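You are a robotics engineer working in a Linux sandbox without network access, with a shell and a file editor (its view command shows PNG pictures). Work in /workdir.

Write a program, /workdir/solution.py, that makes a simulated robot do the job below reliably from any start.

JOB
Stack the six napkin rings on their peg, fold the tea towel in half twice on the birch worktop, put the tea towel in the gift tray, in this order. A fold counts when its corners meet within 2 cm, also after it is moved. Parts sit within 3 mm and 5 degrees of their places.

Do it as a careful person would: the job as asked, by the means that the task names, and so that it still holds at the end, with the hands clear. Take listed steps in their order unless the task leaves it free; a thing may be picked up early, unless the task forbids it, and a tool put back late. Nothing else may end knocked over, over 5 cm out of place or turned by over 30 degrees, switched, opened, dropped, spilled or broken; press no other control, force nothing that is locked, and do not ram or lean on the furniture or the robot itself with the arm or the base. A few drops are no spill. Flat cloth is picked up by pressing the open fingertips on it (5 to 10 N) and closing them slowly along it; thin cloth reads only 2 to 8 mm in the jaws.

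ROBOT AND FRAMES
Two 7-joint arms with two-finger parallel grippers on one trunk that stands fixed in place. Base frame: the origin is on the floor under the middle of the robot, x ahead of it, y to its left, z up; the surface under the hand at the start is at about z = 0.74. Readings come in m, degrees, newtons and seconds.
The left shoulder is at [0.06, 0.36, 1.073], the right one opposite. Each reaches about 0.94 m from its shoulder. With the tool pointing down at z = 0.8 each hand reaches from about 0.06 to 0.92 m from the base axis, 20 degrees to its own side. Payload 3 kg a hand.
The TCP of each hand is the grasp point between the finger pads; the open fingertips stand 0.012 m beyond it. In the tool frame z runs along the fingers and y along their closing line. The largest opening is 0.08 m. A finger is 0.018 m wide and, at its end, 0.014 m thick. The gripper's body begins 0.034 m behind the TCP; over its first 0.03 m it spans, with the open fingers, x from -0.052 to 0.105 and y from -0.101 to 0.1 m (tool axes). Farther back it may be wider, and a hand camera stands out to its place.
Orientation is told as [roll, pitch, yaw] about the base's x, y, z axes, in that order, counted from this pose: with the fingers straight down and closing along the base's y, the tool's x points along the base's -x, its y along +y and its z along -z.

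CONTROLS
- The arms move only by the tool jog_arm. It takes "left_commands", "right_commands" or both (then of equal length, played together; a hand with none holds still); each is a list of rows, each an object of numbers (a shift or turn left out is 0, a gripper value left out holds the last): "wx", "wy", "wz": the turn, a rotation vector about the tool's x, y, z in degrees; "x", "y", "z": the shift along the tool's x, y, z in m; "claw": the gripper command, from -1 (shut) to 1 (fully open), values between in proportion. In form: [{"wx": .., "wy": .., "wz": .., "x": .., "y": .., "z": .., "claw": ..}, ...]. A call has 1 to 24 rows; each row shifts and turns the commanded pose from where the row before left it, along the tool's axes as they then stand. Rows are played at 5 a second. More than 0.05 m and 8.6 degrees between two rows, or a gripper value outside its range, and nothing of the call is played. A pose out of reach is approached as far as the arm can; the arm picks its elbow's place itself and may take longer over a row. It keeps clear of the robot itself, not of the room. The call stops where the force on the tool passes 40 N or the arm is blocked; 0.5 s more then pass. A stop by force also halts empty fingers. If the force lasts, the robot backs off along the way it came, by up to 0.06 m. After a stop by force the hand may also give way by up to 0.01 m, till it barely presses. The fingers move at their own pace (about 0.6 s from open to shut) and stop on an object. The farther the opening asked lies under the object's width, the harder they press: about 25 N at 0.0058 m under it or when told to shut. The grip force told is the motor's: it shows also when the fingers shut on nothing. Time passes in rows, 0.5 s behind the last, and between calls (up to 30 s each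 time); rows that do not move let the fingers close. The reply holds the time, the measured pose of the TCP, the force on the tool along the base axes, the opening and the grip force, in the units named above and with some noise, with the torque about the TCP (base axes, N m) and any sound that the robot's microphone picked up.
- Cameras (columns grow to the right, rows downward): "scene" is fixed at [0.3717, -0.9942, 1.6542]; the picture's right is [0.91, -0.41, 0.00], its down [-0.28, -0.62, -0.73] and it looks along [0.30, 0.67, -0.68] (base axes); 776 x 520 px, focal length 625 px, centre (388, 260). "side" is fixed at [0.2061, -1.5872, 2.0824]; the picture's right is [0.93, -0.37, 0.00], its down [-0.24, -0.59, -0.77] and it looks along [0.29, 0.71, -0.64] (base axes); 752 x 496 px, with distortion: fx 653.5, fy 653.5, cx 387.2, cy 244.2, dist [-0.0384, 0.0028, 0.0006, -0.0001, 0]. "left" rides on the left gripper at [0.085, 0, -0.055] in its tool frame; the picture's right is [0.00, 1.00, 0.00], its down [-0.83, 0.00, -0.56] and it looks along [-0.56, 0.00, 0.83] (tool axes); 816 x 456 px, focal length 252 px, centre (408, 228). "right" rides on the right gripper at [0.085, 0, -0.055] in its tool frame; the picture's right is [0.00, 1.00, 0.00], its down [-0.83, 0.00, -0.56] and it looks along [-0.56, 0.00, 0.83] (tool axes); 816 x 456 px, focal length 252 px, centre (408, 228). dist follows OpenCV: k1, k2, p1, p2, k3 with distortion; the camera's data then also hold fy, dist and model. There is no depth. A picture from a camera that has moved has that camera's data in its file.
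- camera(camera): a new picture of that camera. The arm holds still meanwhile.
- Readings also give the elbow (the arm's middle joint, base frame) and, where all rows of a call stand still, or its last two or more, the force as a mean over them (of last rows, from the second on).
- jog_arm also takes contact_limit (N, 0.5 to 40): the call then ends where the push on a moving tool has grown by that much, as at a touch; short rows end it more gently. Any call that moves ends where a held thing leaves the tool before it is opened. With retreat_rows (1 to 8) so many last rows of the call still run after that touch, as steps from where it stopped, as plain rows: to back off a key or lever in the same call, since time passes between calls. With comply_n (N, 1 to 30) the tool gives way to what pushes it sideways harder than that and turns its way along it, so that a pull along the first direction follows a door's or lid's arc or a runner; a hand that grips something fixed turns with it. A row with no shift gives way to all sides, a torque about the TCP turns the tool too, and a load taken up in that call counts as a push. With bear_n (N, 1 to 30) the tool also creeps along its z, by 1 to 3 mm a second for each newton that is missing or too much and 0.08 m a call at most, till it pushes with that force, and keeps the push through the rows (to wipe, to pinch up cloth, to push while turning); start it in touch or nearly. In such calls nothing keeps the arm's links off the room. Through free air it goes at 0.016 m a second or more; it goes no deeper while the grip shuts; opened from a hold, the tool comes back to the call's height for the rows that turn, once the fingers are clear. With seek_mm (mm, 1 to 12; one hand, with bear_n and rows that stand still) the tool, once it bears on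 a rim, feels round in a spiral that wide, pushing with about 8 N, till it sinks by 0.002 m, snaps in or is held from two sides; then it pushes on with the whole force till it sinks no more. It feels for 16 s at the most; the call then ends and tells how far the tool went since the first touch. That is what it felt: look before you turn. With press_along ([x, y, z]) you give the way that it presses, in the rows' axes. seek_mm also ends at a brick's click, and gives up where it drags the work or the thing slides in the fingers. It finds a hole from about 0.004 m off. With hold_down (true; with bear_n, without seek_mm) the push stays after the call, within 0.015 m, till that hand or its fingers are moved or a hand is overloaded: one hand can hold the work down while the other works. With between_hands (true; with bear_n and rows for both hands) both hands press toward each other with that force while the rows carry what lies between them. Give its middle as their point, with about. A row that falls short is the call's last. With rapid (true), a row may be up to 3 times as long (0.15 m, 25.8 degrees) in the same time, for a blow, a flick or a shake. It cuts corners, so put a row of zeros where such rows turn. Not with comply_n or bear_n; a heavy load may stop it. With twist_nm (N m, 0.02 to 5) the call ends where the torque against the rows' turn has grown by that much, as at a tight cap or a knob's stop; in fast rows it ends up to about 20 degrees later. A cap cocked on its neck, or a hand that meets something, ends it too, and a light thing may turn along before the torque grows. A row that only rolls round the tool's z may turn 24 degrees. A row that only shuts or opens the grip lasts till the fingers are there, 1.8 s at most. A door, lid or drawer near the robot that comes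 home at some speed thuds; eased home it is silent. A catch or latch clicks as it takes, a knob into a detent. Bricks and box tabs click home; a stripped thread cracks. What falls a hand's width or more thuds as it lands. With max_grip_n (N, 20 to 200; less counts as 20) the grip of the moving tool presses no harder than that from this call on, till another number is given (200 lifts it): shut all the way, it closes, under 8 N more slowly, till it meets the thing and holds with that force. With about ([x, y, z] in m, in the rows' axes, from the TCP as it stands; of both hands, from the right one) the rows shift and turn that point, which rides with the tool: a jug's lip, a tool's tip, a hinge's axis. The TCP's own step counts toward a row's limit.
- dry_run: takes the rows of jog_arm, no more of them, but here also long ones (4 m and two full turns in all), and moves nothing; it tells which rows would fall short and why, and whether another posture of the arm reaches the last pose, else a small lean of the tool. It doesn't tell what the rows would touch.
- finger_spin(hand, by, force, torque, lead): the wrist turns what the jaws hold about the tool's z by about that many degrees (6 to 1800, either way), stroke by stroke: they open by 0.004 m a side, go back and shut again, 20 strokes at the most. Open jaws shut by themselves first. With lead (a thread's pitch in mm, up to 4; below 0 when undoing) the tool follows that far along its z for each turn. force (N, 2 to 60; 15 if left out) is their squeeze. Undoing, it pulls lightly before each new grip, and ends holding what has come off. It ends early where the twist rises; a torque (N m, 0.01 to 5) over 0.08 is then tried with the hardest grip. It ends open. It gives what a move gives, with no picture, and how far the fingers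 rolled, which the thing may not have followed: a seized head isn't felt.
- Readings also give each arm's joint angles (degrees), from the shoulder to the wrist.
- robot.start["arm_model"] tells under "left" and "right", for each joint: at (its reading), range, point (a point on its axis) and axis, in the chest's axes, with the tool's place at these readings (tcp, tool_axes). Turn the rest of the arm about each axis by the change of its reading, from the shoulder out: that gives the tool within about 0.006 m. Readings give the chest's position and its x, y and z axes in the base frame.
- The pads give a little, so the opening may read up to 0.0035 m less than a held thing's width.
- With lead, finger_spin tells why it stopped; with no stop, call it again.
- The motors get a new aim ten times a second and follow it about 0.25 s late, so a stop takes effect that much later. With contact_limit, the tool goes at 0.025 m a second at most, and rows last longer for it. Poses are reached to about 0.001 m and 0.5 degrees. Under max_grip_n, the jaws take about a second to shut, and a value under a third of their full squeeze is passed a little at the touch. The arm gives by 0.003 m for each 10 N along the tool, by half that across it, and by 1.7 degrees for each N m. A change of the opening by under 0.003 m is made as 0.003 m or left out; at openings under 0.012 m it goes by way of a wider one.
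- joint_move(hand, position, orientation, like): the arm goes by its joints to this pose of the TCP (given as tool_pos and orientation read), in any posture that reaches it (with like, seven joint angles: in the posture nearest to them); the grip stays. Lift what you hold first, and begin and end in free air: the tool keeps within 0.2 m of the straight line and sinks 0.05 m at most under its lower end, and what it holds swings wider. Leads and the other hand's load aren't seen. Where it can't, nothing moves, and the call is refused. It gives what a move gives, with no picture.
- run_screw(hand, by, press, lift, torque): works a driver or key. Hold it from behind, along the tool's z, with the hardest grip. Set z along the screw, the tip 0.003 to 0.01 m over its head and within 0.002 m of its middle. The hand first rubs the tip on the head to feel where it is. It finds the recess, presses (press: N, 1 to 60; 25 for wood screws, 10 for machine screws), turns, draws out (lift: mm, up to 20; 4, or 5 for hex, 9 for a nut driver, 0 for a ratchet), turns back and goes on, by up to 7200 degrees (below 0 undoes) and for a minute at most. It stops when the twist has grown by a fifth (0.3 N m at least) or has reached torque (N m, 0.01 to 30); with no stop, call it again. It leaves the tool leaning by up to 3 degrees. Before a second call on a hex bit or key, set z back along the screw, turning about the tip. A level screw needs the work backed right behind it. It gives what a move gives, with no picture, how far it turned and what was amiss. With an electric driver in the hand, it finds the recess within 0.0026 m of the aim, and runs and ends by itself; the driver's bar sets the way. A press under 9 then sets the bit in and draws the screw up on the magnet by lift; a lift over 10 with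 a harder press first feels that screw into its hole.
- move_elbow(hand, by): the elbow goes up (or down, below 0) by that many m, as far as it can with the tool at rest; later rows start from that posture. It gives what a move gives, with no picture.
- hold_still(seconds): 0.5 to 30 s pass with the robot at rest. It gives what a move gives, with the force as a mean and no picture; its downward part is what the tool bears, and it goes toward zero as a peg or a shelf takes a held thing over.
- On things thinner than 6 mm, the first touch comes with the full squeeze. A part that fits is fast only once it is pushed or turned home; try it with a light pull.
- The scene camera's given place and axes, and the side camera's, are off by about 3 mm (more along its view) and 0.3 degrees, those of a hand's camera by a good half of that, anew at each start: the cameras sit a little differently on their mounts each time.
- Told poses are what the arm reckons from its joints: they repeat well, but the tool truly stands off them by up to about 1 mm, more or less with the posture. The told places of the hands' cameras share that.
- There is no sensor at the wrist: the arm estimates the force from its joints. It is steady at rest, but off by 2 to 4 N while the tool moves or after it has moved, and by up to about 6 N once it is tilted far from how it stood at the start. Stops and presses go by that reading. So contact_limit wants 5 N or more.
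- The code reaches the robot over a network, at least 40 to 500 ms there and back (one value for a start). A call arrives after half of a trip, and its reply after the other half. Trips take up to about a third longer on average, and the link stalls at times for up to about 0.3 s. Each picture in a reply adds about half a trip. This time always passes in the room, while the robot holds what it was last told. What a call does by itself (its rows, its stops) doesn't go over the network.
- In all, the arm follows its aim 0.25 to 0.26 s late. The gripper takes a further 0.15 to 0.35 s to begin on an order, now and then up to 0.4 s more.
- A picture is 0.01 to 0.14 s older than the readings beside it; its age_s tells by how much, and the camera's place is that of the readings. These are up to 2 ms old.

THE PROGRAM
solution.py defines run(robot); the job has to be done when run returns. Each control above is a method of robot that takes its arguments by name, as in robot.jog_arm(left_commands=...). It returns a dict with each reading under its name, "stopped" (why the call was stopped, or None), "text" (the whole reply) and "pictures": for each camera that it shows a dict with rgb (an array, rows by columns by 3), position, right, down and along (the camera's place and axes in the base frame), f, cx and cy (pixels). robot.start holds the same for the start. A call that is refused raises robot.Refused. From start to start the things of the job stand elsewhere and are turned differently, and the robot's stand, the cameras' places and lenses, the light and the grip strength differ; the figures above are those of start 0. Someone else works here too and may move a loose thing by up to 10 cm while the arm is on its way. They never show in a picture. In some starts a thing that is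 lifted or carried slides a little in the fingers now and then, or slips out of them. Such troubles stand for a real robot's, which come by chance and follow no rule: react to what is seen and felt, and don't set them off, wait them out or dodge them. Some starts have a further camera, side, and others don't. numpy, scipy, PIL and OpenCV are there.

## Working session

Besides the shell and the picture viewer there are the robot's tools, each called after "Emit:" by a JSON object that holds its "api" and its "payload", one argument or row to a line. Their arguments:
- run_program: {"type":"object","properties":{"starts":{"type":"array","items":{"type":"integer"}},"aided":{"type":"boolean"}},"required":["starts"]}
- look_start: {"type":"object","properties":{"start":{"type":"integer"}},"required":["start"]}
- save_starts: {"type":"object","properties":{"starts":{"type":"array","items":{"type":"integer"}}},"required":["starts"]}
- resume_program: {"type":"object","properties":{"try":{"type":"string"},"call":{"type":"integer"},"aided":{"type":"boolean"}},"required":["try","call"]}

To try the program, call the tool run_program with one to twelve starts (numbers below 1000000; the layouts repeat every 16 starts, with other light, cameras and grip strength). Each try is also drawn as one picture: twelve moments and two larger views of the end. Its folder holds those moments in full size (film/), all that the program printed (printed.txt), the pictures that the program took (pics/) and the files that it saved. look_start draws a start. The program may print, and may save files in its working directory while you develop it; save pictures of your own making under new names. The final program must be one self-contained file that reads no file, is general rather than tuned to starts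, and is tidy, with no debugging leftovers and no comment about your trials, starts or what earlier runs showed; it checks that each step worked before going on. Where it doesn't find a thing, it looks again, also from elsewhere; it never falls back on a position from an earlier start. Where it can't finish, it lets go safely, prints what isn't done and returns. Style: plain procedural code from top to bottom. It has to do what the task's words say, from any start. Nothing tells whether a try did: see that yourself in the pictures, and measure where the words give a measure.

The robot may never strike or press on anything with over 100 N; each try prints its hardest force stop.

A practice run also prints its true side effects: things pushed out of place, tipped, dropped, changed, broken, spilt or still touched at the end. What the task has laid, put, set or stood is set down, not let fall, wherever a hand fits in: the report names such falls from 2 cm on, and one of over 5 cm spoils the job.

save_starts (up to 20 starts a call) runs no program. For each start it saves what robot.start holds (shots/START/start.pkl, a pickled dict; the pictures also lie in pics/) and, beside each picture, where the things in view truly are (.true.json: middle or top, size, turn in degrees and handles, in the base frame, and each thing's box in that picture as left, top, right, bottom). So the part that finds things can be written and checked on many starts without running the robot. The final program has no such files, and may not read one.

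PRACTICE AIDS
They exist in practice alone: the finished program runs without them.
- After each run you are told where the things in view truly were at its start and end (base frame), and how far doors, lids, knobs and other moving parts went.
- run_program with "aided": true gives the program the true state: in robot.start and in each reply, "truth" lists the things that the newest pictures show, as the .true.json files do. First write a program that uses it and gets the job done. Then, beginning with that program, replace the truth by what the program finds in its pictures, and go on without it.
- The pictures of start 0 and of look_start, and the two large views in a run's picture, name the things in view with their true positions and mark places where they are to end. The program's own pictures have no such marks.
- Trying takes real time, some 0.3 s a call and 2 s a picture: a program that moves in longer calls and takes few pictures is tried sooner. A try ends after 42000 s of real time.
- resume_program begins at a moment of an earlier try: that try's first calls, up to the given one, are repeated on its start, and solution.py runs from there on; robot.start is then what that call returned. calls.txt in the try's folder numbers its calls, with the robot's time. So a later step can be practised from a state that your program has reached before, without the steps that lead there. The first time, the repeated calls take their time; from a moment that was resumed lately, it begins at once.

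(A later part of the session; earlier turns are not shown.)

```bash
cd /workdir; cat src/c_flat.py src/e_rings.py src/z_run.py src/dbg.py
```

```text
# ---------------------------------------------------------------- finding the flat things

WORK_AREA = (0.2, -0.75), (1.0, 0.75)
CORNER_SIGNS = np.array([[-1, -1], [1, -1], [1, 1], [-1, 1]])       # near right, then anticlockwise


def birch_map(view):
    return (np.abs(view['red']) < 0.08) & (view['pale'] < 0.13) & (view['light'] > -0.4)


def board_map(view):
    return (view['pale'] > 0.2) & (view['light'] < 0.0) & (view['red'] < 0.15)


def cloth_map(view):
    """One for the white cloth and its stripes, falling to zero for the worktop."""
    return np.clip(np.maximum(view['pale'] / 0.28, view['red'] / 0.35), 0, 1)


def rim_map(view):
    """Where the picture is darker than its surroundings, as at the tray's walls."""
    closed = cv2.morphologyEx(np.minimum(view['light'], 0.1), cv2.MORPH_CLOSE, np.ones((41, 41), np.uint8))
    return np.clip((closed - view['light']) / 0.35, 0, 1) * (view['pale'] < 0.15)


def from_above(views, grid, make_map, unseen):
    """A map at the places of a grid: its mean over the views that see the place."""
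    total, count = np.zeros(grid.shape[:2]), np.zeros(grid.shape[:2])
    for view in views:
        pixels = project(view, grid)
        seen = in_sight(view, pixels)
        total += sample(make_map(view).astype(np.float32), pixels) * seen
        count += seen
    return np.where(count > 0, total / np.maximum(count, 1), unseen).astype(np.float32)


def worktop_limits(views):
    """The x of the worktop's near edge and the y of its left edge, behind which the wall stands."""
    grid = plane_grid((0.1, 0.0), (0.8, 0.95), 0.005, TOP)
    birch = from_above(views, grid, birch_map, np.nan)
    known, birch = ~np.isnan(birch), np.nan_to_num(birch)
    limits = []
    for axis, inward in ((0, 1), (1, -1)):
        rise = (np.roll(birch, -2 * inward, axis) - np.roll(birch, 2 * inward, axis))
        rise *= np.roll(known, -2, axis) & np.roll(known, 2, axis)
        profile = ndimage.uniform_filter1d(rise.sum(axis=1 - axis), 4)[4:-4]
        strong = np.flatnonzero((profile == ndimage.maximum_filter1d(profile, 9)) & (profile > 0.6 * profile.max()))
        if profile.max() < 15:
            return None
        limits.append(grid[0, 0, axis] + 0.005 * (4 + strong[::inward][0]) + 0.008 * inward)
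    return limits


def match_rectangle(values, grid, size, yaws, bands, allowed=True):
    """Centre, yaw and score of the rectangle that fits a map best.

    Each band (inner margin, outer margin, weight) adds the map's mean between two outlines.
    """
    step = grid[1, 0, 0] - grid[0, 0, 0]
    half = int((np.hypot(*size) / 2 + 0.05) / step)
    offsets = np.moveaxis(np.mgrid[-half:half + 1, -half:half + 1], 0, -1) * step
    best = None, None, -np.inf
    for yaw in yaws:
        outside = (np.abs(offsets @ turn2(yaw)) - np.asarray(size) / 2).max(axis=-1)
        masks = [np.clip(0.5 + np.minimum(outside - inner, outer - outside) / step, 0, 1) for inner, outer, _ in bands]
        kernel = sum(band[2] * mask / mask.sum() for band, mask in zip(bands, masks))
        score = np.where(allowed, cv2.filter2D(values, -1, kernel, borderType=cv2.BORDER_CONSTANT), -np.inf)
        if score.max() > best[2]:
            best = grid[np.unravel_index(score.argmax(), score.shape)][:2], float(yaw), float(score.max())
    return best


def rectangle_corners(centre, yaw, size):
    return centre + CORNER_SIGNS * size / 2 @ turn2(yaw).T


def find_board(views):
    """The corners of the ring board, or None."""
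    grid = plane_grid(*WORK_AREA, 0.005, BOARD_TOP)
    values = from_above(views, grid, board_map, 0.0) - from_above(views, grid, birch_map, 0.0)
    centre, yaw, score = match_rectangle(values, grid, BOARD_SIZE, range(-90, 90, 5), [(-1, 0, 0.5), (0, 0.03, -0.5)])
    return rectangle_corners(centre, yaw, BOARD_SIZE) if score > 0.45 else None


def find_tray(views):
    """Centre of the tray and the yaw of its long side, or None."""
    grid = plane_grid(*WORK_AREA, 0.004, TOP + TRAY_HEIGHT / 2)
    bands = [(-0.01, 0.006, 1.0), (-0.05, -0.02, -1.0)]
    centre, yaw, score = match_rectangle(from_above(views, grid, rim_map, 0.0), grid, TRAY_SIZE, range(-90, 90, 2), bands)
    return (centre, yaw) if score > 0.25 else None


def inside(points, corners, margin):
    """Which points lie within a margin of a convex outline, whose corners run anticlockwise."""
    sides = unit(np.roll(corners, -1, axis=0) - corners)
    inward = sides[:, ::-1] * [-1, 1]
    return (points[..., :2] @ inward.T - (corners * inward).sum(axis=1) > -margin).all(axis=-1)


def cloth_from_above(views, grid, board, unseen):
    """The cloth map without the board, which is as pale as the cloth but darker."""
    return from_above(views, grid, cloth_map, unseen) * (1 - inside(grid, board, 0.02) * from_above(views, grid, board_map, 0.0))


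def find_towel(views, board, size, yaws):
    """Centre, yaw and score of the place where a cloth of that size lies."""
    grid = plane_grid(*WORK_AREA, 0.005, TOP + 0.002)
    values = 2 * cloth_from_above(views, grid, board, 0.5) - 1
    return match_rectangle(values, grid, size, yaws, [(-1, 0, 0.5), (0, 0.03, -0.5)], allowed=grid[..., 0] < 0.84)


def cloth_outline(views, board, centre, yaw, size):
    """The outline of the cloth that lies about a rectangle, as points on the worktop."""
    reach = np.hypot(*size) / 2 + 0.05
    grid = plane_grid(centre - reach, centre + reach, 0.001, TOP + 0.002)
    near = inside(grid, rectangle_corners(centre, yaw, size), 0.04)
    cloth = cloth_from_above(views, grid, board, 0.0)
    mask = ndimage.binary_fill_holes((cloth > 0.55) & near).astype(np.uint8)
    contours = cv2.findContours(cv2.morphologyEx(mask, cv2.MORPH_OPEN, np.ones((3, 3), np.uint8)),
                                cv2.RETR_EXTERNAL, cv2.CHAIN_APPROX_NONE)[0]
    if not contours:
        return None
    columns, rows = max(contours, key=cv2.contourArea)[:, 0].T
    return grid[rows, columns, :2]


def outline_corners(points, yaw):
    """The four points of an outline that stand out farthest along the diagonals."""
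    along = points @ turn2(yaw) @ CORNER_SIGNS.T
    weights = np.exp((along - along.max(axis=0)) / 0.0007)
    return weights.T @ points / weights.sum(axis=0)[:, None] + 0.001 * CORNER_SIGNS @ turn2(yaw).T


# ---------------------------------------------------------------- stacking the rings

TRAVEL_HEIGHT = BOARD_TOP + PEG_HEIGHT + 0.06
RING_OPENING = 0.064
RING_AREA = (0.22, 0.0), (0.82, 0.7)
SURVEY_POSES = [pose((0.38, 0.38, 1.0), lean=(8, 0)), pose((0.53, 0.3, 1.0)),
                pose((0.66, 0.36, 1.0)), pose((0.48, 0.14, 1.0), lean=(8, 0))]


def survey_rings(cell):
    """Find the peg, count the rings on it and find the loose ones; look from more places if some are missing."""
    rise(cell, ['left'], TRAVEL_HEIGHT)
    views = cell['ring views'] = []
    for place in SURVEY_POSES:
        travel(cell, {'left': [place]}, width=0.08)
        views.append(look(cell, 'left'))
        if len(views) < 2:
            continue
        cell['edges'] = cell['edges'] or worktop_limits(views)
        cell['peg'] = find_peg(views, *RING_AREA, cell['stacked'])
        if cell['peg'] is None or cell['edges'] is None:
            continue
        foot = cell['peg'][0]
        cell['stacked'] = count_stacked(max(views[:2], key=lambda view: np.linalg.norm(view['position'] - foot)), cell['peg'])
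        loose = [ring for ring in find_rings(views, *RING_AREA) if np.linalg.norm((ring[0] - foot)[:2]) > 0.04]
        cell['rings'] = loose[:RING_COUNT - cell['stacked']]
        if len(cell['rings']) + cell['stacked'] == RING_COUNT and all(ring[2] > 0.65 for ring in cell['rings']):
            return
    if cell['peg'] is None or cell['edges'] is None:
        raise GiveUp('the peg on the worktop was not found')
    if not cell['rings']:
        raise GiveUp('%d of the rings were not found' % (RING_COUNT - cell['stacked']))


def box_distance(points, boxes):
    """The distance of each point from the nearest of some boxes, below zero inside one."""
    beyond = np.maximum(boxes[:, None, 0] - points, points - boxes[:, None, 1])
    return (np.linalg.norm(np.maximum(beyond, 0), axis=2) + np.minimum(beyond.max(axis=2), 0)).min(axis=0)


def ring_grasps(cell, ring, like=None):
    """Poses for gripping a ring with the pads flat on its sides, the roomiest and easiest first."""
    centre, axis = ring[:2]
    foot, peg_axis = cell['peg']
    spokes = with_height([turn2(angle)[0] for angle in range(0, 360, 15)], 0.0)
    heights = np.arange(0.02, PEG_HEIGHT - 0.01, 0.01)
    shaft = foot + heights[:, None] * peg_axis
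    girth = np.where(heights < FOOT_HEIGHT + RING_HEIGHT * cell['stacked'] + 0.01, RING_RADIUS + 0.002, SHAFT_RADIUS)
    rims = [foot + FOOT_RADIUS * spokes + FOOT_HEIGHT * UP]
    rims += [other[0] + RING_RADIUS * spokes @ swing(UP, other[1]).T + 0.009 * other[1]
             for other in cell['rings'] if other is not ring]
    rims = np.concatenate(rims)
    inner, outer = RING_OPENING / 2, RING_OPENING / 2 + 0.018
    boxes = np.concatenate([HAND_BOXES, [[[-0.01, inner, -0.3], [0.01, outer, TIP]],
                                         [[-0.01, -outer, -0.3], [0.01, -inner, TIP]]]])
    corners = np.array([[box[i, 0], box[j, 1], box[1, 2]] for box in boxes for i in (0, 1) for j in (0, 1)])
    bearing = np.degrees(np.arctan2(*(centre - LEFT_SHOULDER)[1::-1]))
    ranked = []
    for yaw, pitch in itertools.product(range(-150, 101, 10), range(-45, 46, 5)):
        axes = swing(UP, axis) @ Rotation.from_euler('yz', [pitch, yaw], degrees=True).as_matrix() @ FINGERS_DOWN
        along = axes[:, 2]
        tips = corners[8:] * [0.9, 0.9, 1] @ axes.T
        shy = max((-0.0065 - (tips @ axis).min()) / -(along @ axis), (TOP + 0.005 - centre[2] - tips[:, 2].min()) / -along[2])
        place = centre - min(shy, 0.011) * along
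        hand_up = -along
        outward = unit(place - LEFT_SHOULDER - ((place - LEFT_SHOULDER) @ UP) * UP)
        wrists = place + np.array([[0.207], [0.26], [0.32]]) * hand_up - 0.088 * unit(outward - (outward @ hand_up) * hand_up)
        wanting = [0.014 - (box_distance((shaft - place) @ axes, boxes) - girth).min(),
                   0.007 - box_distance((rims - place) @ axes, boxes).min(),
                   BOARD_TOP + 0.008 - (place[2] + corners[:8] @ axes[2]).min(),
                   0.224 - np.linalg.norm(wrists - LEFT_SHOULDER, axis=1).min(),
                   max((place + 0.3 * hand_up)[1] + 0.09, (place[1] + corners @ axes[1]).max() + 0.015) - cell['edges'][1]]
        cost = 2000 * np.maximum(wanting, 0).sum() + 0.12 * abs(pitch) + 0.02 * abs(yaw) + max(yaw - bearing - 100, 0)
        cost += 0.25 * abs(np.degrees(np.arcsin(axes[2, 1]))) + 0.05 * angle_between(hand_up, UP)
        grasp = pose_of(place, axes)
        if like is not None:
            cost += 0.06 * np.linalg.norm(grasp[3:] - like[3:])
        ranked.append((cost, grasp))
    return [grasp for cost, grasp in sorted(ranked, key=lambda pair: pair[0])]


def entry_for(grasp):
    return backed_off(grasp, (TRAVEL_HEIGHT - grasp[2]) / -axes_of(grasp)[2, 2])


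def pick_ring(cell, ring):
    """Look at a ring from close by and lift it; returns its centre and axis in the hand, or None."""
    grasps = ring_grasps(cell, ring)
    grasp = next((one for one in grasps[:8] if in_reach(cell, 'left', [entry_for(one), one])), grasps[0])
    path = [entry_for(grasp), backed_off(grasp, 0.065)]
    for _ in range(3):
        if not move(cell, {'left': path}, width=RING_OPENING):
            return None
        view = look(cell, 'left')
        seen = fit_lying_ring([view], ring[0], [ring[1], UP], 0.004)
        if seen[2] < 0.65:
            return None
        if np.linalg.norm(seen[0] - ring[0]) < 0.004:
            seen = fit_lying_ring([view, view] + cell['ring views'], seen[0], [seen[1], ring[1], UP], 0.002)
        cell['rings'] = [seen if other is ring else other for other in cell['rings']]
        ring, before = seen, grasp
        grasp = ring_grasps(cell, ring, like=before)[0]
        if np.linalg.norm(grasp[:3] - before[:3]) < 0.007 and np.linalg.norm(grasp[3:] - before[3:]) < 13:
            break
        path = [entry_for(before), entry_for(grasp), backed_off(grasp, 0.065)]
    move(cell, {'left': [backed_off(grasp, 0.05), backed_off(grasp, 0.02)]}, step=0.02)
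    move(cell, {'left': [grasp]}, step=0.01, contact_limit=8)
    reached = hand_pose(cell, 'left')
    if np.linalg.norm(reached[:3] - grasp[:3]) > 0.007:
        return None
    set_opening(cell, ['left'], 0.0)
    if abs(opening(cell, 'left') - 0.045) > 0.004:
        set_opening(cell, ['left'], RING_OPENING)
        return None
    cell['rings'] = [other for other in cell['rings'] if other is not ring]
    move(cell, {'left': [backed_off(grasp, 0.02), entry_for(grasp)]}, step=0.03)
    return (ring[0] - reached[:3]) @ axes_of(reached) * [1, 0, 1], ring[1] @ axes_of(reached)


def holds_ring(cell):
    return opening(cell, 'left') > 0.035


def look_in_hand(cell, held):
    """A view, and the ring's centre and axis in the hand as it shows them (None if it does not)."""
    view, now = look(cell, 'left'), hand_pose(cell, 'left')
    axes = axes_of(now)
    centre, axis, quality = fit_held_ring(view, now[:3] + axes @ held[0], axes @ held[1], axes)
    return view, ((centre - now[:3]) @ axes, axis @ axes) if quality > 0.6 else None


def over_peg(cell):
    """The upright pose from which the left camera sees the whole peg past a held ring."""
    return pose(with_height(cell['peg'][0] + [0.015, 0, 0], TRAVEL_HEIGHT + 0.005))


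def check_peg(cell, view):
    """Measure the peg anew; returns False if it is no longer where it was."""
    foot, axis, quality = fit_peg([view], *cell['peg'], cell['stacked'], 0.003)
    if quality > 0.7:
        cell['peg'] = foot, axis
        return True
    cell['peg'] = find_peg([view], *RING_AREA, cell['stacked']) or cell['peg']
    return False


def threading_pose(cell, held, height):
    """The pose that holds the ring on the peg's axis with its middle that high above the peg's foot."""
    foot, axis = cell['peg']
    axes = swing(FINGERS_DOWN @ held[1], axis) @ FINGERS_DOWN
    return pose_of(foot + height * axis - axes @ held[0], axes)


def thread_ring(cell, held):
    """Bring the held ring over the peg, lower it as far as the hand can follow, and let it go there."""
    above = PEG_HEIGHT + RING_HEIGHT / 2 + 0.008
    for attempt in range(6):
        if not holds_ring(cell):
            return
        rise(cell, ['left'], TRAVEL_HEIGHT)
        move(cell, {'left': [over_peg(cell) - pose((0.04 * (attempt % 3 == 2), 0, 0))]}, step=0.035)
        if not holds_ring(cell):
            return
        view, seen = look_in_hand(cell, held)
        held = seen or held
        if not check_peg(cell, view):
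            continue
        ready = threading_pose(cell, held, above)
        move(cell, {'left': [threading_pose(cell, held, above + 0.025), ready]}, step=0.02)
        if not holds_ring(cell):
            return
        view, seen = look_in_hand(cell, held)
        held = seen or held
        foot, _, quality = fit_peg([view], *cell['peg'], cell['stacked'], 0.002)
        better = threading_pose(cell, held, above)
        if quality < 0.4 or np.linalg.norm(foot - cell['peg'][0]) > 0.005 or np.linalg.norm(better[:3] - ready[:3]) > 0.006:
            continue
        slant = -axes_of(better)[:, 2] @ cell['peg'][1]
        palm_stop = PEG_HEIGHT - SHAFT_RADIUS - (PALM + held[0][2] - SHAFT_RADIUS - 0.004) / slant
        seat = FOOT_HEIGHT + RING_HEIGHT * (cell['stacked'] + 0.5) + 0.001
        lowest = threading_pose(cell, held, max(palm_stop, seat))
        move(cell, {'left': [better, lowest]}, step=0.008, contact_limit=6)
        now = hand_pose(cell, 'left')
        threaded = (now[:3] + axes_of(now) @ held[0] - cell['peg'][0]) @ cell['peg'][1] < PEG_HEIGHT - 0.01
        if threaded:
            set_opening(cell, ['left'], RING_OPENING)
        move(cell, {'left': [threading_pose(cell, held, above + 0.02)]}, step=0.025)
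        if threaded:
            return
    raise GiveUp('a ring does not go on the peg')


def stack_rings(cell):
    for _ in range(RING_COUNT + 10):
        if not cell['rings']:
            survey_rings(cell)
        if cell['stacked'] == RING_COUNT:
            return
        ring = min(cell['rings'], key=lambda one: np.linalg.norm(one[0] - cell['peg'][0]))
        held = pick_ring(cell, ring)
        if held is None:
            cell['rings'] = []
            continue
        thread_ring(cell, held)
        rise(cell, ['left'], TRAVEL_HEIGHT - 0.03)
        travel(cell, {'left': [over_peg(cell) - pose((0.06, 0, 0))]}, width=0.08)
        view = look(cell, 'left')
        cell['stacked'] += 1
        if not check_peg(cell, view) or count_stacked(view, cell['peg']) != cell['stacked']:
            cell['rings'] = []
        elif cell['stacked'] == RING_COUNT:
            return
        cell['stacked'] = min(cell['stacked'], RING_COUNT)
    raise GiveUp('the rings could not all be stacked')


def run(robot):
    cell = {'robot': robot, 'now': robot.start, 'mount': {'left': [], 'right': []},
            'edges': None, 'peg': None, 'stacked': 0, 'rings': []}
    try:
        travel(cell, {'right': [pose((0.48, -0.3, 1.05))], 'left': [SURVEY_POSES[0]]})
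        stack_rings(cell)
    except GiveUp as trouble:
        print('Not finished:', trouble)


# ======== debug layer (development only)
import pickle, time, traceback
DBG = {'log': [], 'truth': None, 'n': 0}
np.set_printoptions(suppress=True, precision=4, linewidth=200)
class Proxy:
    def __init__(self, robot):
        self.r = robot; self.start = robot.start; self.Refused = robot.Refused
        DBG['truth'] = robot.start.get('truth'); DBG['last'] = robot.start
    def __getattr__(self, name):
        f = getattr(self.r, name)
        def g(**kw):
            r = f(**kw); DBG['n'] += 1
            if r.get('truth'): DBG['truth'] = r['truth']
            if 'left_tool_pos' in r: DBG['last'] = r
            DBG['log'].append((DBG['n'], name, {k: v for k, v in kw.items() if 'commands' not in k}, {k: v for k, v in r.items() if k not in ('pictures',)}))
            if r.get('stopped'): say('STOP', name, {k: v for k, v in kw.items() if 'commands' not in k}, r['stopped'], r.get('left_tool_pos'), r.get('left_force'), r.get('right_tool_pos'), r.get('right_force'))
            if 'sound' in r.get('text', ''): say('SOUND', [l for l in r['text'].splitlines() if 'sound' in l])
            return r
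        return g
def say(*a):
    with open('dbg.txt', 'a') as f: print('[%d t=%.0f]' % (DBG['n'], DBG['last']['t']), *a, file=f)
def truth(name): return [t for t in (DBG['truth'] or []) if t['name'] == name]
def wrap(name, after=None, before=None):
    f = globals().get(name)
    if f is None: return
    def g(*a, **k):
        if before: before(*a, **k)
        r = f(*a, **k)
        if after: after(r, *a, **k)
        return r
    globals()[name] = g
def mm(v): return np.round(np.asarray(v) * 1000, 1).tolist()
def ring_txt(ring):
    T = truth('napkin ring'); s = '%s tilt %.0f q%.2f' % (np.round(ring[0], 3), angle_between(ring[1], UP), ring[2] if len(ring) > 2 else 0)
    if T:
        t = min(T, key=lambda t: np.linalg.norm(ring[0] - t['centre'])); s += ' err %s true tilt %s' % (mm(ring[0] - t['centre']), t['tilt'])
    return s
def peg_txt(peg):
    if peg is None: return 'None'
    T = truth('wooden peg'); s = '%s tilt %.1f' % (np.round(peg[0], 4), angle_between(peg[1], UP))
    if T: s += ' err %s true tilt %s' % (mm(peg[0] + peg[1] * .0695 - T[0]['centre']), T[0]['tilt'])
    return s
def _survey(r, cell):
    say('survey', len(cell['ring views']), 'views; edges', cell['edges'], 'stacked', cell['stacked'], 'peg', peg_txt(cell['peg']), 'mount', [mm(e) for e in cell['mount']['left'][-2:]])
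    for g in cell['rings']: say('    ', ring_txt(g))
wrap('survey_rings', _survey)
wrap('ring_grasps', lambda r, cell, ring, like=None: say('grasp', ring_txt(ring), '->', np.round(r[0], 3)))
wrap('pick_ring', lambda r, cell, ring: say('picked', None if r is None else (mm(r[0]), np.round(r[1], 2)), 'w', opening(cell, 'left'), 'elbow', cell['now']['left_elbow']))
def _inhand(r, cell, held):
    now = hand_pose(cell, 'left'); A = axes_of(now)
    say('in hand', None if r[1] is None else (mm(r[1][0]), np.round(r[1][1], 2), ring_txt((now[:3] + A @ r[1][0], A @ r[1][1]))))
wrap('look_in_hand', _inhand)
wrap('fit_peg', lambda r, views, foot, axis, stacked, reach: DBG.__setitem__('pegq', r[2]) or (reach < .0025 and say('   low peg', peg_txt(r), 'q%.2f' % r[2])))
wrap('check_peg', lambda r, cell, view: say('peg', r, peg_txt(cell['peg']), 'q%.2f' % DBG['pegq']))
wrap('count_stacked', lambda r, view, peg: say('count', r))
def tw_txt():
    t = truth('tea towel')
    if not t: return 'no truth'
    t = t[0]; C = np.array(t['own_corners']); D = [round(1000*np.linalg.norm(C[i]-C[j])) for i, j in ((0,1),(2,3),(0,3),(1,2),(0,2),(1,3))]
    return '%s top %s d %s' % (np.round(C*1000).astype(int).tolist(), t['top_z'], D)
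def _see(r, cell, near, size, yaws):
    C = r['corners']
    say('see', mm(size), 'q%.2f' % r['score'], 'yaw', r['yaw'], np.round(C*1000).astype(int).tolist(), 'sides', [round(1000*np.linalg.norm(C[i]-C[j])) for i, j in ((0,1),(2,3),(0,3),(1,2),(0,2),(1,3))]); say('    true', tw_txt())
wrap('see_towel', _see)

_run = run
def run(robot):
    t0 = time.time()
    try: _run(Proxy(robot))
    except Exception:
        say(traceback.format_exc()); print(traceback.format_exc()[-600:])
    finally:
        say('end, real time', time.time() - t0); pickle.dump(DBG['log'], open('log.pkl', 'wb'))
```

```bash
cd /workdir; cat src/b_vision.py; ls runs | tail -30; cat runs/022_start362/dbg.txt 2>/dev/null | head -60
```

```text
# ---------------------------------------------------------------- pictures

def colour_maps(log_rgb, reference):
    """Redness, paleness (bluer than the reference) and lightness, all zero for the reference."""
    r, g, b = np.moveaxis(log_rgb - reference, -1, 0)
    return (r - g) + 0.7 * (b - g), (b - g) - 0.7 * (r - g), g


def make_view(picture):
    """A hand camera's picture with colour maps that are balanced on the birch of the worktop."""
    view = dict(picture)
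    log_rgb = np.log(cv2.GaussianBlur(picture['rgb'].astype(np.float32), (0, 0), 0.8) + 8.0)
    palm = np.median(log_rgb[-8:, 200:-200].reshape(-1, 3), axis=0)
    coarse = log_rgb[:PALM_ROW:4, ::4].reshape(-1, 3)
    red, pale, light = colour_maps(coarse, palm)
    birch = (np.abs(red + 0.07) < 0.1) & (pale < -0.16) & (light > -0.3)
    reference = np.median(coarse[birch], axis=0) if birch.sum() > 100 else palm + [0.25, 0.16, -0.06]
    view['red'], view['pale'], view['light'] = colour_maps(log_rgb, reference.astype(np.float32))
    return view


def mount_error(picture):
    """How far a hand camera sits off its told place, in its own axes, from where it sees the open pads."""
    grey = cv2.GaussianBlur(picture['rgb'].astype(np.float32).max(axis=2), (0, 0), 0.7)
    middle = np.array([picture['cx'], picture['cy']])
    pads = []
    for side in (-1, 1):
        u, v = np.round(middle + picture['f'] * PAD_SEEN[:2] * [side, 1] / PAD_SEEN[2]).astype(int)
        window = grey[v - 55:v + 55, u - 50:u + 50]
        black = np.median(window[45:65, 42:58])
        finger = np.median(grey[v + 25:v + 35, u + side * 38 - 4:u + side * 38 + 4])
        dark = cv2.morphologyEx((window < black + 0.4 * (finger - black)).astype(np.uint8), cv2.MORPH_OPEN,
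                                cv2.getStructuringElement(cv2.MORPH_ELLIPSE, (11, 11)))
        labels = ndimage.label(dark)[0]
        blob = ndimage.binary_fill_holes(labels == labels[55, 50])
        if not (dark[55, 50] and 1700 < blob.sum() < 3000):
            return None
        pads.append(np.array(ndimage.center_of_mass(blob))[::-1] + [u - 49.5, v - 54.5] - middle)
    scale = 2 * PAD_SEEN[0] / (pads[1][0] - pads[0][0])
    return PAD_SEEN * [0, 1, 1] - scale * np.array([*(pads[0] + pads[1]) / 2, picture['f']])


def project(view, points):
    """Pixel places of points; those behind the camera land far outside the picture."""
    rays = np.asarray(points, float) - view['position']
    depth = np.maximum(rays @ view['along'], 1e-4)
    x, y = rays @ view['right'] / depth, rays @ view['down'] / depth
    if 'dist' in view:
        k1, k2, p1, p2, k3 = view['dist']
        r2 = np.minimum(x * x + y * y, 4.0)
        radial = 1 + r2 * (k1 + r2 * (k2 + r2 * k3))
        x, y = (x * radial + 2 * p1 * x * y + p2 * (r2 + 2 * x * x),
                y * radial + 2 * p2 * x * y + p1 * (r2 + 2 * y * y))
    return np.stack([view['cx'] + view['f'] * x, view['cy'] + view.get('fy', view['f']) * y], axis=-1) - 0.5


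def sample(image, pixels):
    return ndimage.map_coordinates(image, [pixels[..., 1], pixels[..., 0]], order=1, mode='nearest')


def in_sight(view, pixels):
    """Which pixels lie in the picture and are not hidden by the camera's own hand."""
    u, v = pixels[..., 0], pixels[..., 1]
    aside = np.abs(u - view['cx'])
    pad = 2600 * view['opening'] / 2
    finger = (v > 288) & (aside > pad - 18 + 0.4 * np.maximum(v - 365, 0)) & (aside < pad + 48 + 1.1 * (v - 288))
    return (u > 2) & (u < view['rgb'].shape[1] - 3) & (v > 2) & (v < PALM_ROW) & ~finger


def plane_grid(low, high, step, z):
    xs, ys = np.arange(low[0], high[0], step), np.arange(low[1], high[1], step)
    return with_height(np.stack(np.meshgrid(xs, ys, indexing='ij'), axis=-1), z)


def top_view(view, grid, *names):
    """The named maps at the places of a grid, and which places the camera sees."""
    pixels = project(view, grid)
    return [sample(view[name], pixels) for name in names] + [in_sight(view, pixels)]


# ---------------------------------------------------------------- fitting turned bodies

def outline(view, centre, axis, circles):
    """Points on a turned body's outline as seen in a view, and points just off the body beside them."""
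    frame = swing(UP, axis)
    eye = (view['position'] - centre) @ frame
    angles = np.radians(np.arange(0, 360, 6))
    spokes = np.stack([np.cos(angles), np.sin(angles)], axis=-1)
    points, beside = [], []
    for radius, height, side in circles:
        others = circles[circles[:, 2] == side]
        stretch = (others[:, 1] - eye[2]) / (height - eye[2])
        crossing = eye[:2] + stretch[:, None, None] * (radius * spokes - eye[:2])
        margin = side * (np.linalg.norm(crossing, axis=-1) - others[:, :1])
        free = spokes[(margin > -1e-6).all(axis=0)]
        points.append(with_height(radius * free, height))
        beside.append(np.stack([with_height(free * side, 0.0), with_height(free[:, ::-1] * [-1, 1], 0.0)], axis=1))
    return np.concatenate(points) @ frame.T, np.concatenate(beside) @ frame.T


def outline_pixels(view, centre, offsets, directions):
    """Pixel places of outline points and the outward normals there."""
    pixels = project(view, centre + offsets)
    outward, along = (project(view, centre + offsets + 1e-4 * directions[:, k]) - pixels for k in (0, 1))
    normals = unit(along[:, ::-1] * [-1, 1] + 1e-12)
    return pixels, normals * np.sign((normals * outward).sum(axis=1, keepdims=True))


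def ring_edge(view, inner, outer):
    return np.maximum(np.minimum(sample(view['red'], inner), 0.5) - np.minimum(sample(view['red'], outer), 0.5), 0) / 0.15


def peg_edge(view, inner, outer):
    light = sample(view['light'], inner) - sample(view['light'], outer)
    pale = sample(view['pale'], inner) - sample(view['pale'], outer)
    return np.hypot(light, 2.0 * np.minimum(pale, 0)) / 0.1


def fit_body(views, circles, edge, centre, axis, slack, tilt_slack, reach):
    """Fit a turned body's outline to the edges in some views.

    The fit starts from centre and axis and is held to them within slack (per axis) and tilt_slack;
    reach is how far off the start may be. Returns centre, axis and the share of the outline found.
    """
    start, start_axis = np.array(centre, float), np.array(axis, float)
    centre, axis, swell = start.copy(), start_axis.copy(), 0.0
    hold = 1.0 / np.array([*slack, *np.radians([tilt_slack] * 2), 0.5])
    found = 0.0
    for shrink in (1.0, 1.0, 0.7, 0.7, 0.5, 0.35, 0.25, 0.2, 0.15, 0.1, 0.1):
        frame = swing(UP, axis)
        rows, gaps, hits = [np.diag(hold)], [hold * [*(start - centre), *(start_axis @ frame[:, :2]), -swell]], []
        for view in views:
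            offsets, directions = outline(view, centre, axis, circles)
            pixels, normals = outline_pixels(view, centre, offsets, directions)
            usable = in_sight(view, pixels)
            if usable.sum() < 10:
                continue
            offsets, pixels, normals = offsets[usable], pixels[usable], normals[usable]
            spread = max(1.2, shrink * reach * view['f'] / ((centre - view['position']) @ view['along']))
            steps = np.linspace(-2.5, 2.5, 51) * spread
            line = pixels[:, None] + (swell + steps)[None, :, None] * normals[:, None]
            strength = edge(view, line - normals[:, None], line + normals[:, None])
            best = np.argmax(strength * np.exp(-0.5 * (steps / (1.5 * spread)) ** 2), axis=1)
            gap, sure = steps[best], np.minimum(strength[np.arange(len(best)), best], 1.0)
            moves = [np.broadcast_to(e, offsets.shape) for e in np.eye(3)]
            moves += [np.cross(np.cross(axis, frame[:, k]), offsets) for k in (0, 1)]
            slopes = [((project(view, centre + offsets + 1e-4 * m) - pixels) * normals).sum(axis=1) / 1e-4 for m in moves]
            weight = 0.5 * sure / np.sqrt(spread * (1 + (gap / (0.6 * spread)) ** 2))
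            rows.append(np.stack(slopes + [np.ones(len(gap))], axis=1) * weight[:, None])
            gaps.append(gap * weight)
            hits.append((sure > 0.5) & (np.abs(gap) < 1.5))
        if not hits:
            return centre, axis, 0.0
        step = np.linalg.lstsq(np.concatenate(rows), np.concatenate(gaps), rcond=None)[0]
        centre, axis, swell = centre + step[:3], unit(axis + frame[:, :2] @ step[3:5]), swell + step[5]
        found = np.concatenate(hits).mean()
    return centre, axis, found


# ---------------------------------------------------------------- finding rings and peg

def peaks(score, grid, spacing, floor, count):
    """The places of the highest local peaks of a score."""
    is_peak = (score == ndimage.maximum_filter(score, spacing)) & (score > floor)
    order = np.argsort(-score[is_peak])[:count]
    return grid[is_peak][order]


def fit_lying_ring(views, place, axes, reach=0.003):
    """The best fit of a ring near a place on the worktop, tried from several first tilts."""
    fits = [fit_body(views, RING, ring_edge, with_height(place, TOP + 0.017), axis, (0.02, 0.02, 0.003), 25, reach)
            for axis in axes]
    return max(fits, key=lambda fit: fit[2])


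def find_rings(views, low, high):
    """Centre, axis and quality of the rings that lie between two corners, the surest first."""
    step = 0.002
    grid = plane_grid(low, high, step, TOP + 0.018)
    radius = np.hypot(*np.mgrid[-19:20, -19:20]) * step
    band, around = (radius > 0.016) & (radius < 0.025), (radius > 0.031) & (radius < 0.038)
    score = np.zeros(grid.shape[:2])
    for view in views:
        red, seen = top_view(view, grid, 'red')
        red = np.clip(red / 0.45, 0, 1) * seen
        score = np.maximum(score, cv2.filter2D(red, -1, band / band.sum() - 0.7 * around / around.sum()))
    tilts = [UP] + [unit(np.array([x, y, 2.7])) for x, y in ((1, 0), (-1, 0), (0, 1), (0, -1))]
    fits = [fit_lying_ring(views, place, tilts) for place in peaks(score, grid, 15, 0.3, 12)]
    rings = []
    for ring in sorted(fits, key=lambda fit: -fit[2]):
        if ring[2] > 0.5 and all(np.linalg.norm(ring[0] - other[0]) > 0.03 for other in rings):
            rings.append(ring)
    return rings


def fit_held_ring(view, centre, axis, hand_axes):
    """The ring between the fingers; if it is not where it is expected, where it may have slid to."""
    best = fit_body([view], RING, ring_edge, centre, axis, (0.005, 0.005, 0.005), 15, 0.002)
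    for ahead, aside, tilt in itertools.product((0.0, 0.007), (0.0, -0.007, 0.007), (0, -25, 25)):
        if best[2] > 0.8:
            break
        turn = Rotation.from_rotvec(tilt * hand_axes[:, 1], degrees=True)
        fit = fit_body([view], RING, ring_edge, centre + hand_axes @ [aside, 0, ahead], turn.apply(axis),
                       (0.005, 0.005, 0.005), 15, 0.002)
        best = max(best, fit, key=lambda one: one[2])
    return best


def peg_places(view, low, high, stacked):
    """Places between two corners at which the peg's outline matches the picture, the best first."""
    grid = plane_grid(low, high, 0.003, BOARD_TOP)
    toward = unit(view['position'][:2] - grid[..., :2])
    across = toward[..., ::-1] * [-1, 1]
    spots = [(FOOT_RADIUS, 0.0, a) for a in (-60, -30, 0, 30, 60)] + [(FOOT_RADIUS, 0.012, a) for a in (-120, -90, 90, 120)]
    spots += [(SHAFT_RADIUS, h, a) for h in (0.07, 0.085, 0.1, 0.112, 0.124) for a in (-90, 90)
              if h > FOOT_HEIGHT + stacked * RING_HEIGHT] + [(0.0125, 0.134, a) for a in (140, 180, 220)]
    score = np.zeros(grid.shape[:2])
    for radius, height, angle in spots:
        spoke = with_height(np.cos(np.radians(angle)) * toward + np.sin(np.radians(angle)) * across, 0.0)
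        inner, outer = (project(view, grid + (radius + d) * spoke + height * UP) for d in (-0.003, 0.003))
        wooden = (sample(view['pale'], inner) < 0.12) & (sample(view['red'], inner) < 0.2)
        score += np.minimum(peg_edge(view, inner, outer) / 1.5, 1.0) * wooden * in_sight(view, inner)
    return peaks(score / len(spots), grid, 9, 0.3, 4)


def fit_peg(views, foot, axis, stacked, reach):
    """Foot, axis and quality of the peg with some rings already on it."""
    bare = (PEG[:, 0] == FOOT_RADIUS) | (PEG[:, 1] > FOOT_HEIGHT + stacked * RING_HEIGHT)
    return fit_body(views, PEG[bare], peg_edge, with_height(foot, BOARD_TOP), axis, (0.02, 0.02, 0.0015), 1.5, reach)


def find_peg(views, low, high, stacked):
    """Foot and axis of the peg, or None."""
    fits = [fit_peg(views, place, UP, stacked, 0.003) for view in views for place in peg_places(view, low, high, stacked)]
    best = max(fits, key=lambda fit: fit[2], default=None)
    return best[:2] if best and best[2] > 0.7 else None


def count_stacked(view, peg):
    """How many rings sit on the peg: the levels, from the foot up, at which the shaft is hidden by red."""
    foot, axis = peg
    toward = unit(view['position'][:2] - foot[:2])
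    spokes = with_height([turn2(angle) @ toward for angle in range(-60, 61, 10)], 0.0)
    for level in range(RING_COUNT):
        heights = FOOT_HEIGHT + RING_HEIGHT * (level + np.array([0.45, 0.6, 0.75]))
        pixels = project(view, foot + SHAFT_RADIUS * spokes + heights[:, None, None] * axis)
        if np.mean(sample(view['red'], pixels) > 0.2) < 0.5:
            return level
    return RING_COUNT


020_start154
020_start158
020_start170
020_start174
020_start186
020_start190
021_start202
021_start206
021_start218
021_start222
021_start234
021_start238
021_start250
021_start254
021_start266
021_start270
021_start282
021_start286
022_start298
022_start302
022_start314
022_start318
022_start330
022_start334
022_start346
022_start350
022_start362
022_start366
022_start378
022_start382
[0 t=0] CFG (0, 0.04, 0.138, 1, 0) (10, 0.025, 0.027, 0) (0.028, 0.045, 1)
[9 t=8] see [336.0, 460.0] q0.63 yaw 3.0 [[512, -64], [882, -84], [817, 418], [470, 390]] sides [370, 348, 456, 506, 570, 627]
[9 t=8]     true [[820, 418, 741], [484, 395, 752], [512, -63, 741], [845, -41, 747]] top 0.753 d [337, 334, 460, 459, 571, 566]
[18 t=26] see [336.0, 460.0] q0.61 yaw 3.0 [[515, -151], [885, -130], [862, 311], [486, 309]] sides [370, 376, 461, 442, 578, 593]
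[18 t=26]     true [[823, 332, 741], [487, 309, 741], [516, -151, 741], [849, -123, 754]] top 0.754 d [337, 334, 456, 461, 572, 564]
[27 t=41] see [336.0, 460.0] q0.76 yaw 0.0 [[369, -142], [704, -135], [700, 323], [364, 319]] sides [335, 336, 461, 458, 570, 568]
[27 t=41]     true [[702, 323, 741], [365, 319, 741], [369, -142, 741], [706, -138, 741]] top 0.742 d [337, 337, 461, 461, 572, 570]
[32 t=51]    pinch1 across [-210, -211, 212, 209] along [34, -303, -306, 32] z [1, 1, 1, 1] d [337, 338, 419, 423, 541, 538] w [2.2, 2.2]
[34 t=54]    hang1 across [-3, -6, -4, 4] along [33, -303, -304, 30] z [20, 19, 20, 24] d [336, 334, 9, 2, 337, 333] w [2.2, 2.2]
[37 t=65] PAIR laid c0-c3 [2.0, 8.0] c1-c2 [1.0, 5.0] top 28
[40 t=68] PAIR flop c0-c3 [2.0, 8.0] c1-c2 [1.0, 5.0] top 14
[45 t=74] see [336.0, 230.0] q0.77 yaw 0.0 [[359, -94], [707, -96], [708, 132], [372, 138]] sides [348, 337, 232, 228, 416, 409]
[45 t=74]     true [[710, 132, 743], [372, 138, 742], [371, 133, 741], [708, 124, 741]] top 0.754 d [338, 337, 8, 5, 339, 336]
[50 t=92]    pinch2 across [132, -131, -135, 135] along [27, 25, 19, 19] z [3, 1, 1, 1] d [263, 270, 9, 7, 267, 266] w [7.7, 7.7]
[52 t=96]    hang2 across [14, -25, -25, -3] along [21, 23, 15, 10] z [27, 35, 27, 21] d [40, 24, 21, 11, 39, 30] w [6.2, 4.0]
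[55 t=107] REL laid long [-6, -2, 3, 5] side [2, 7, -1, -8] z [1, 4, 4, 3] d [7, 8, 15, 9, 9, 17] top 42 w [4.2, 4.4]
[59 t=115] REL free long [-5, -2, 2, 5] side [5, 5, -3, -6] z [1, 5, 4, 4] d [5, 4, 15, 9, 11, 13] top 27 w [30.1, 29.5]
[63 t=122] see [168.0, 230.0] q0.79 yaw -54.0 [[419, -68], [513, -201], [700, -71], [610, 63]] sides [162, 162, 231, 228, 281, 281]
[63 t=122]     true [[611, 59, 741], [610, 61, 745], [601, 61, 744], [597, 62, 744]] top 0.767 d [5, 4, 15, 9, 11, 13]
[64 t=124] front 0.0878 heading -55
[71 t=138] REL gripped long [-4, -6, 3, 7] side [4, 4, -3, -6] z [1, 5, 5, 4] d [5, 4, 15, 12, 11, 16] top 38 w [79.6, 7.5]
[73 t=141] REL lifted long [-3, -8, 4, 7] side [6, 2, -3, -5] z [1, 6, 5, 4] d [8, 4, 15, 13, 12, 17] top 83 w [79.6, 2.9]
[76 t=149] REL in long [-1, -9, 4, 6] side [5, 2, -2, -5] z [5, 10, 9, 9] d [10, 4, 13, 13, 9, 17] top 48 w [79.6, 2.9]
[80 t=154] REL end long [-1, -9, 4, 6] side [5, 2, -2, -5] z [5, 10, 9, 9] d [10, 4, 13, 13, 9, 17] top 32 w [79.6, 80.1]
[80 t=154] end, real time 1225.4930489063263
```

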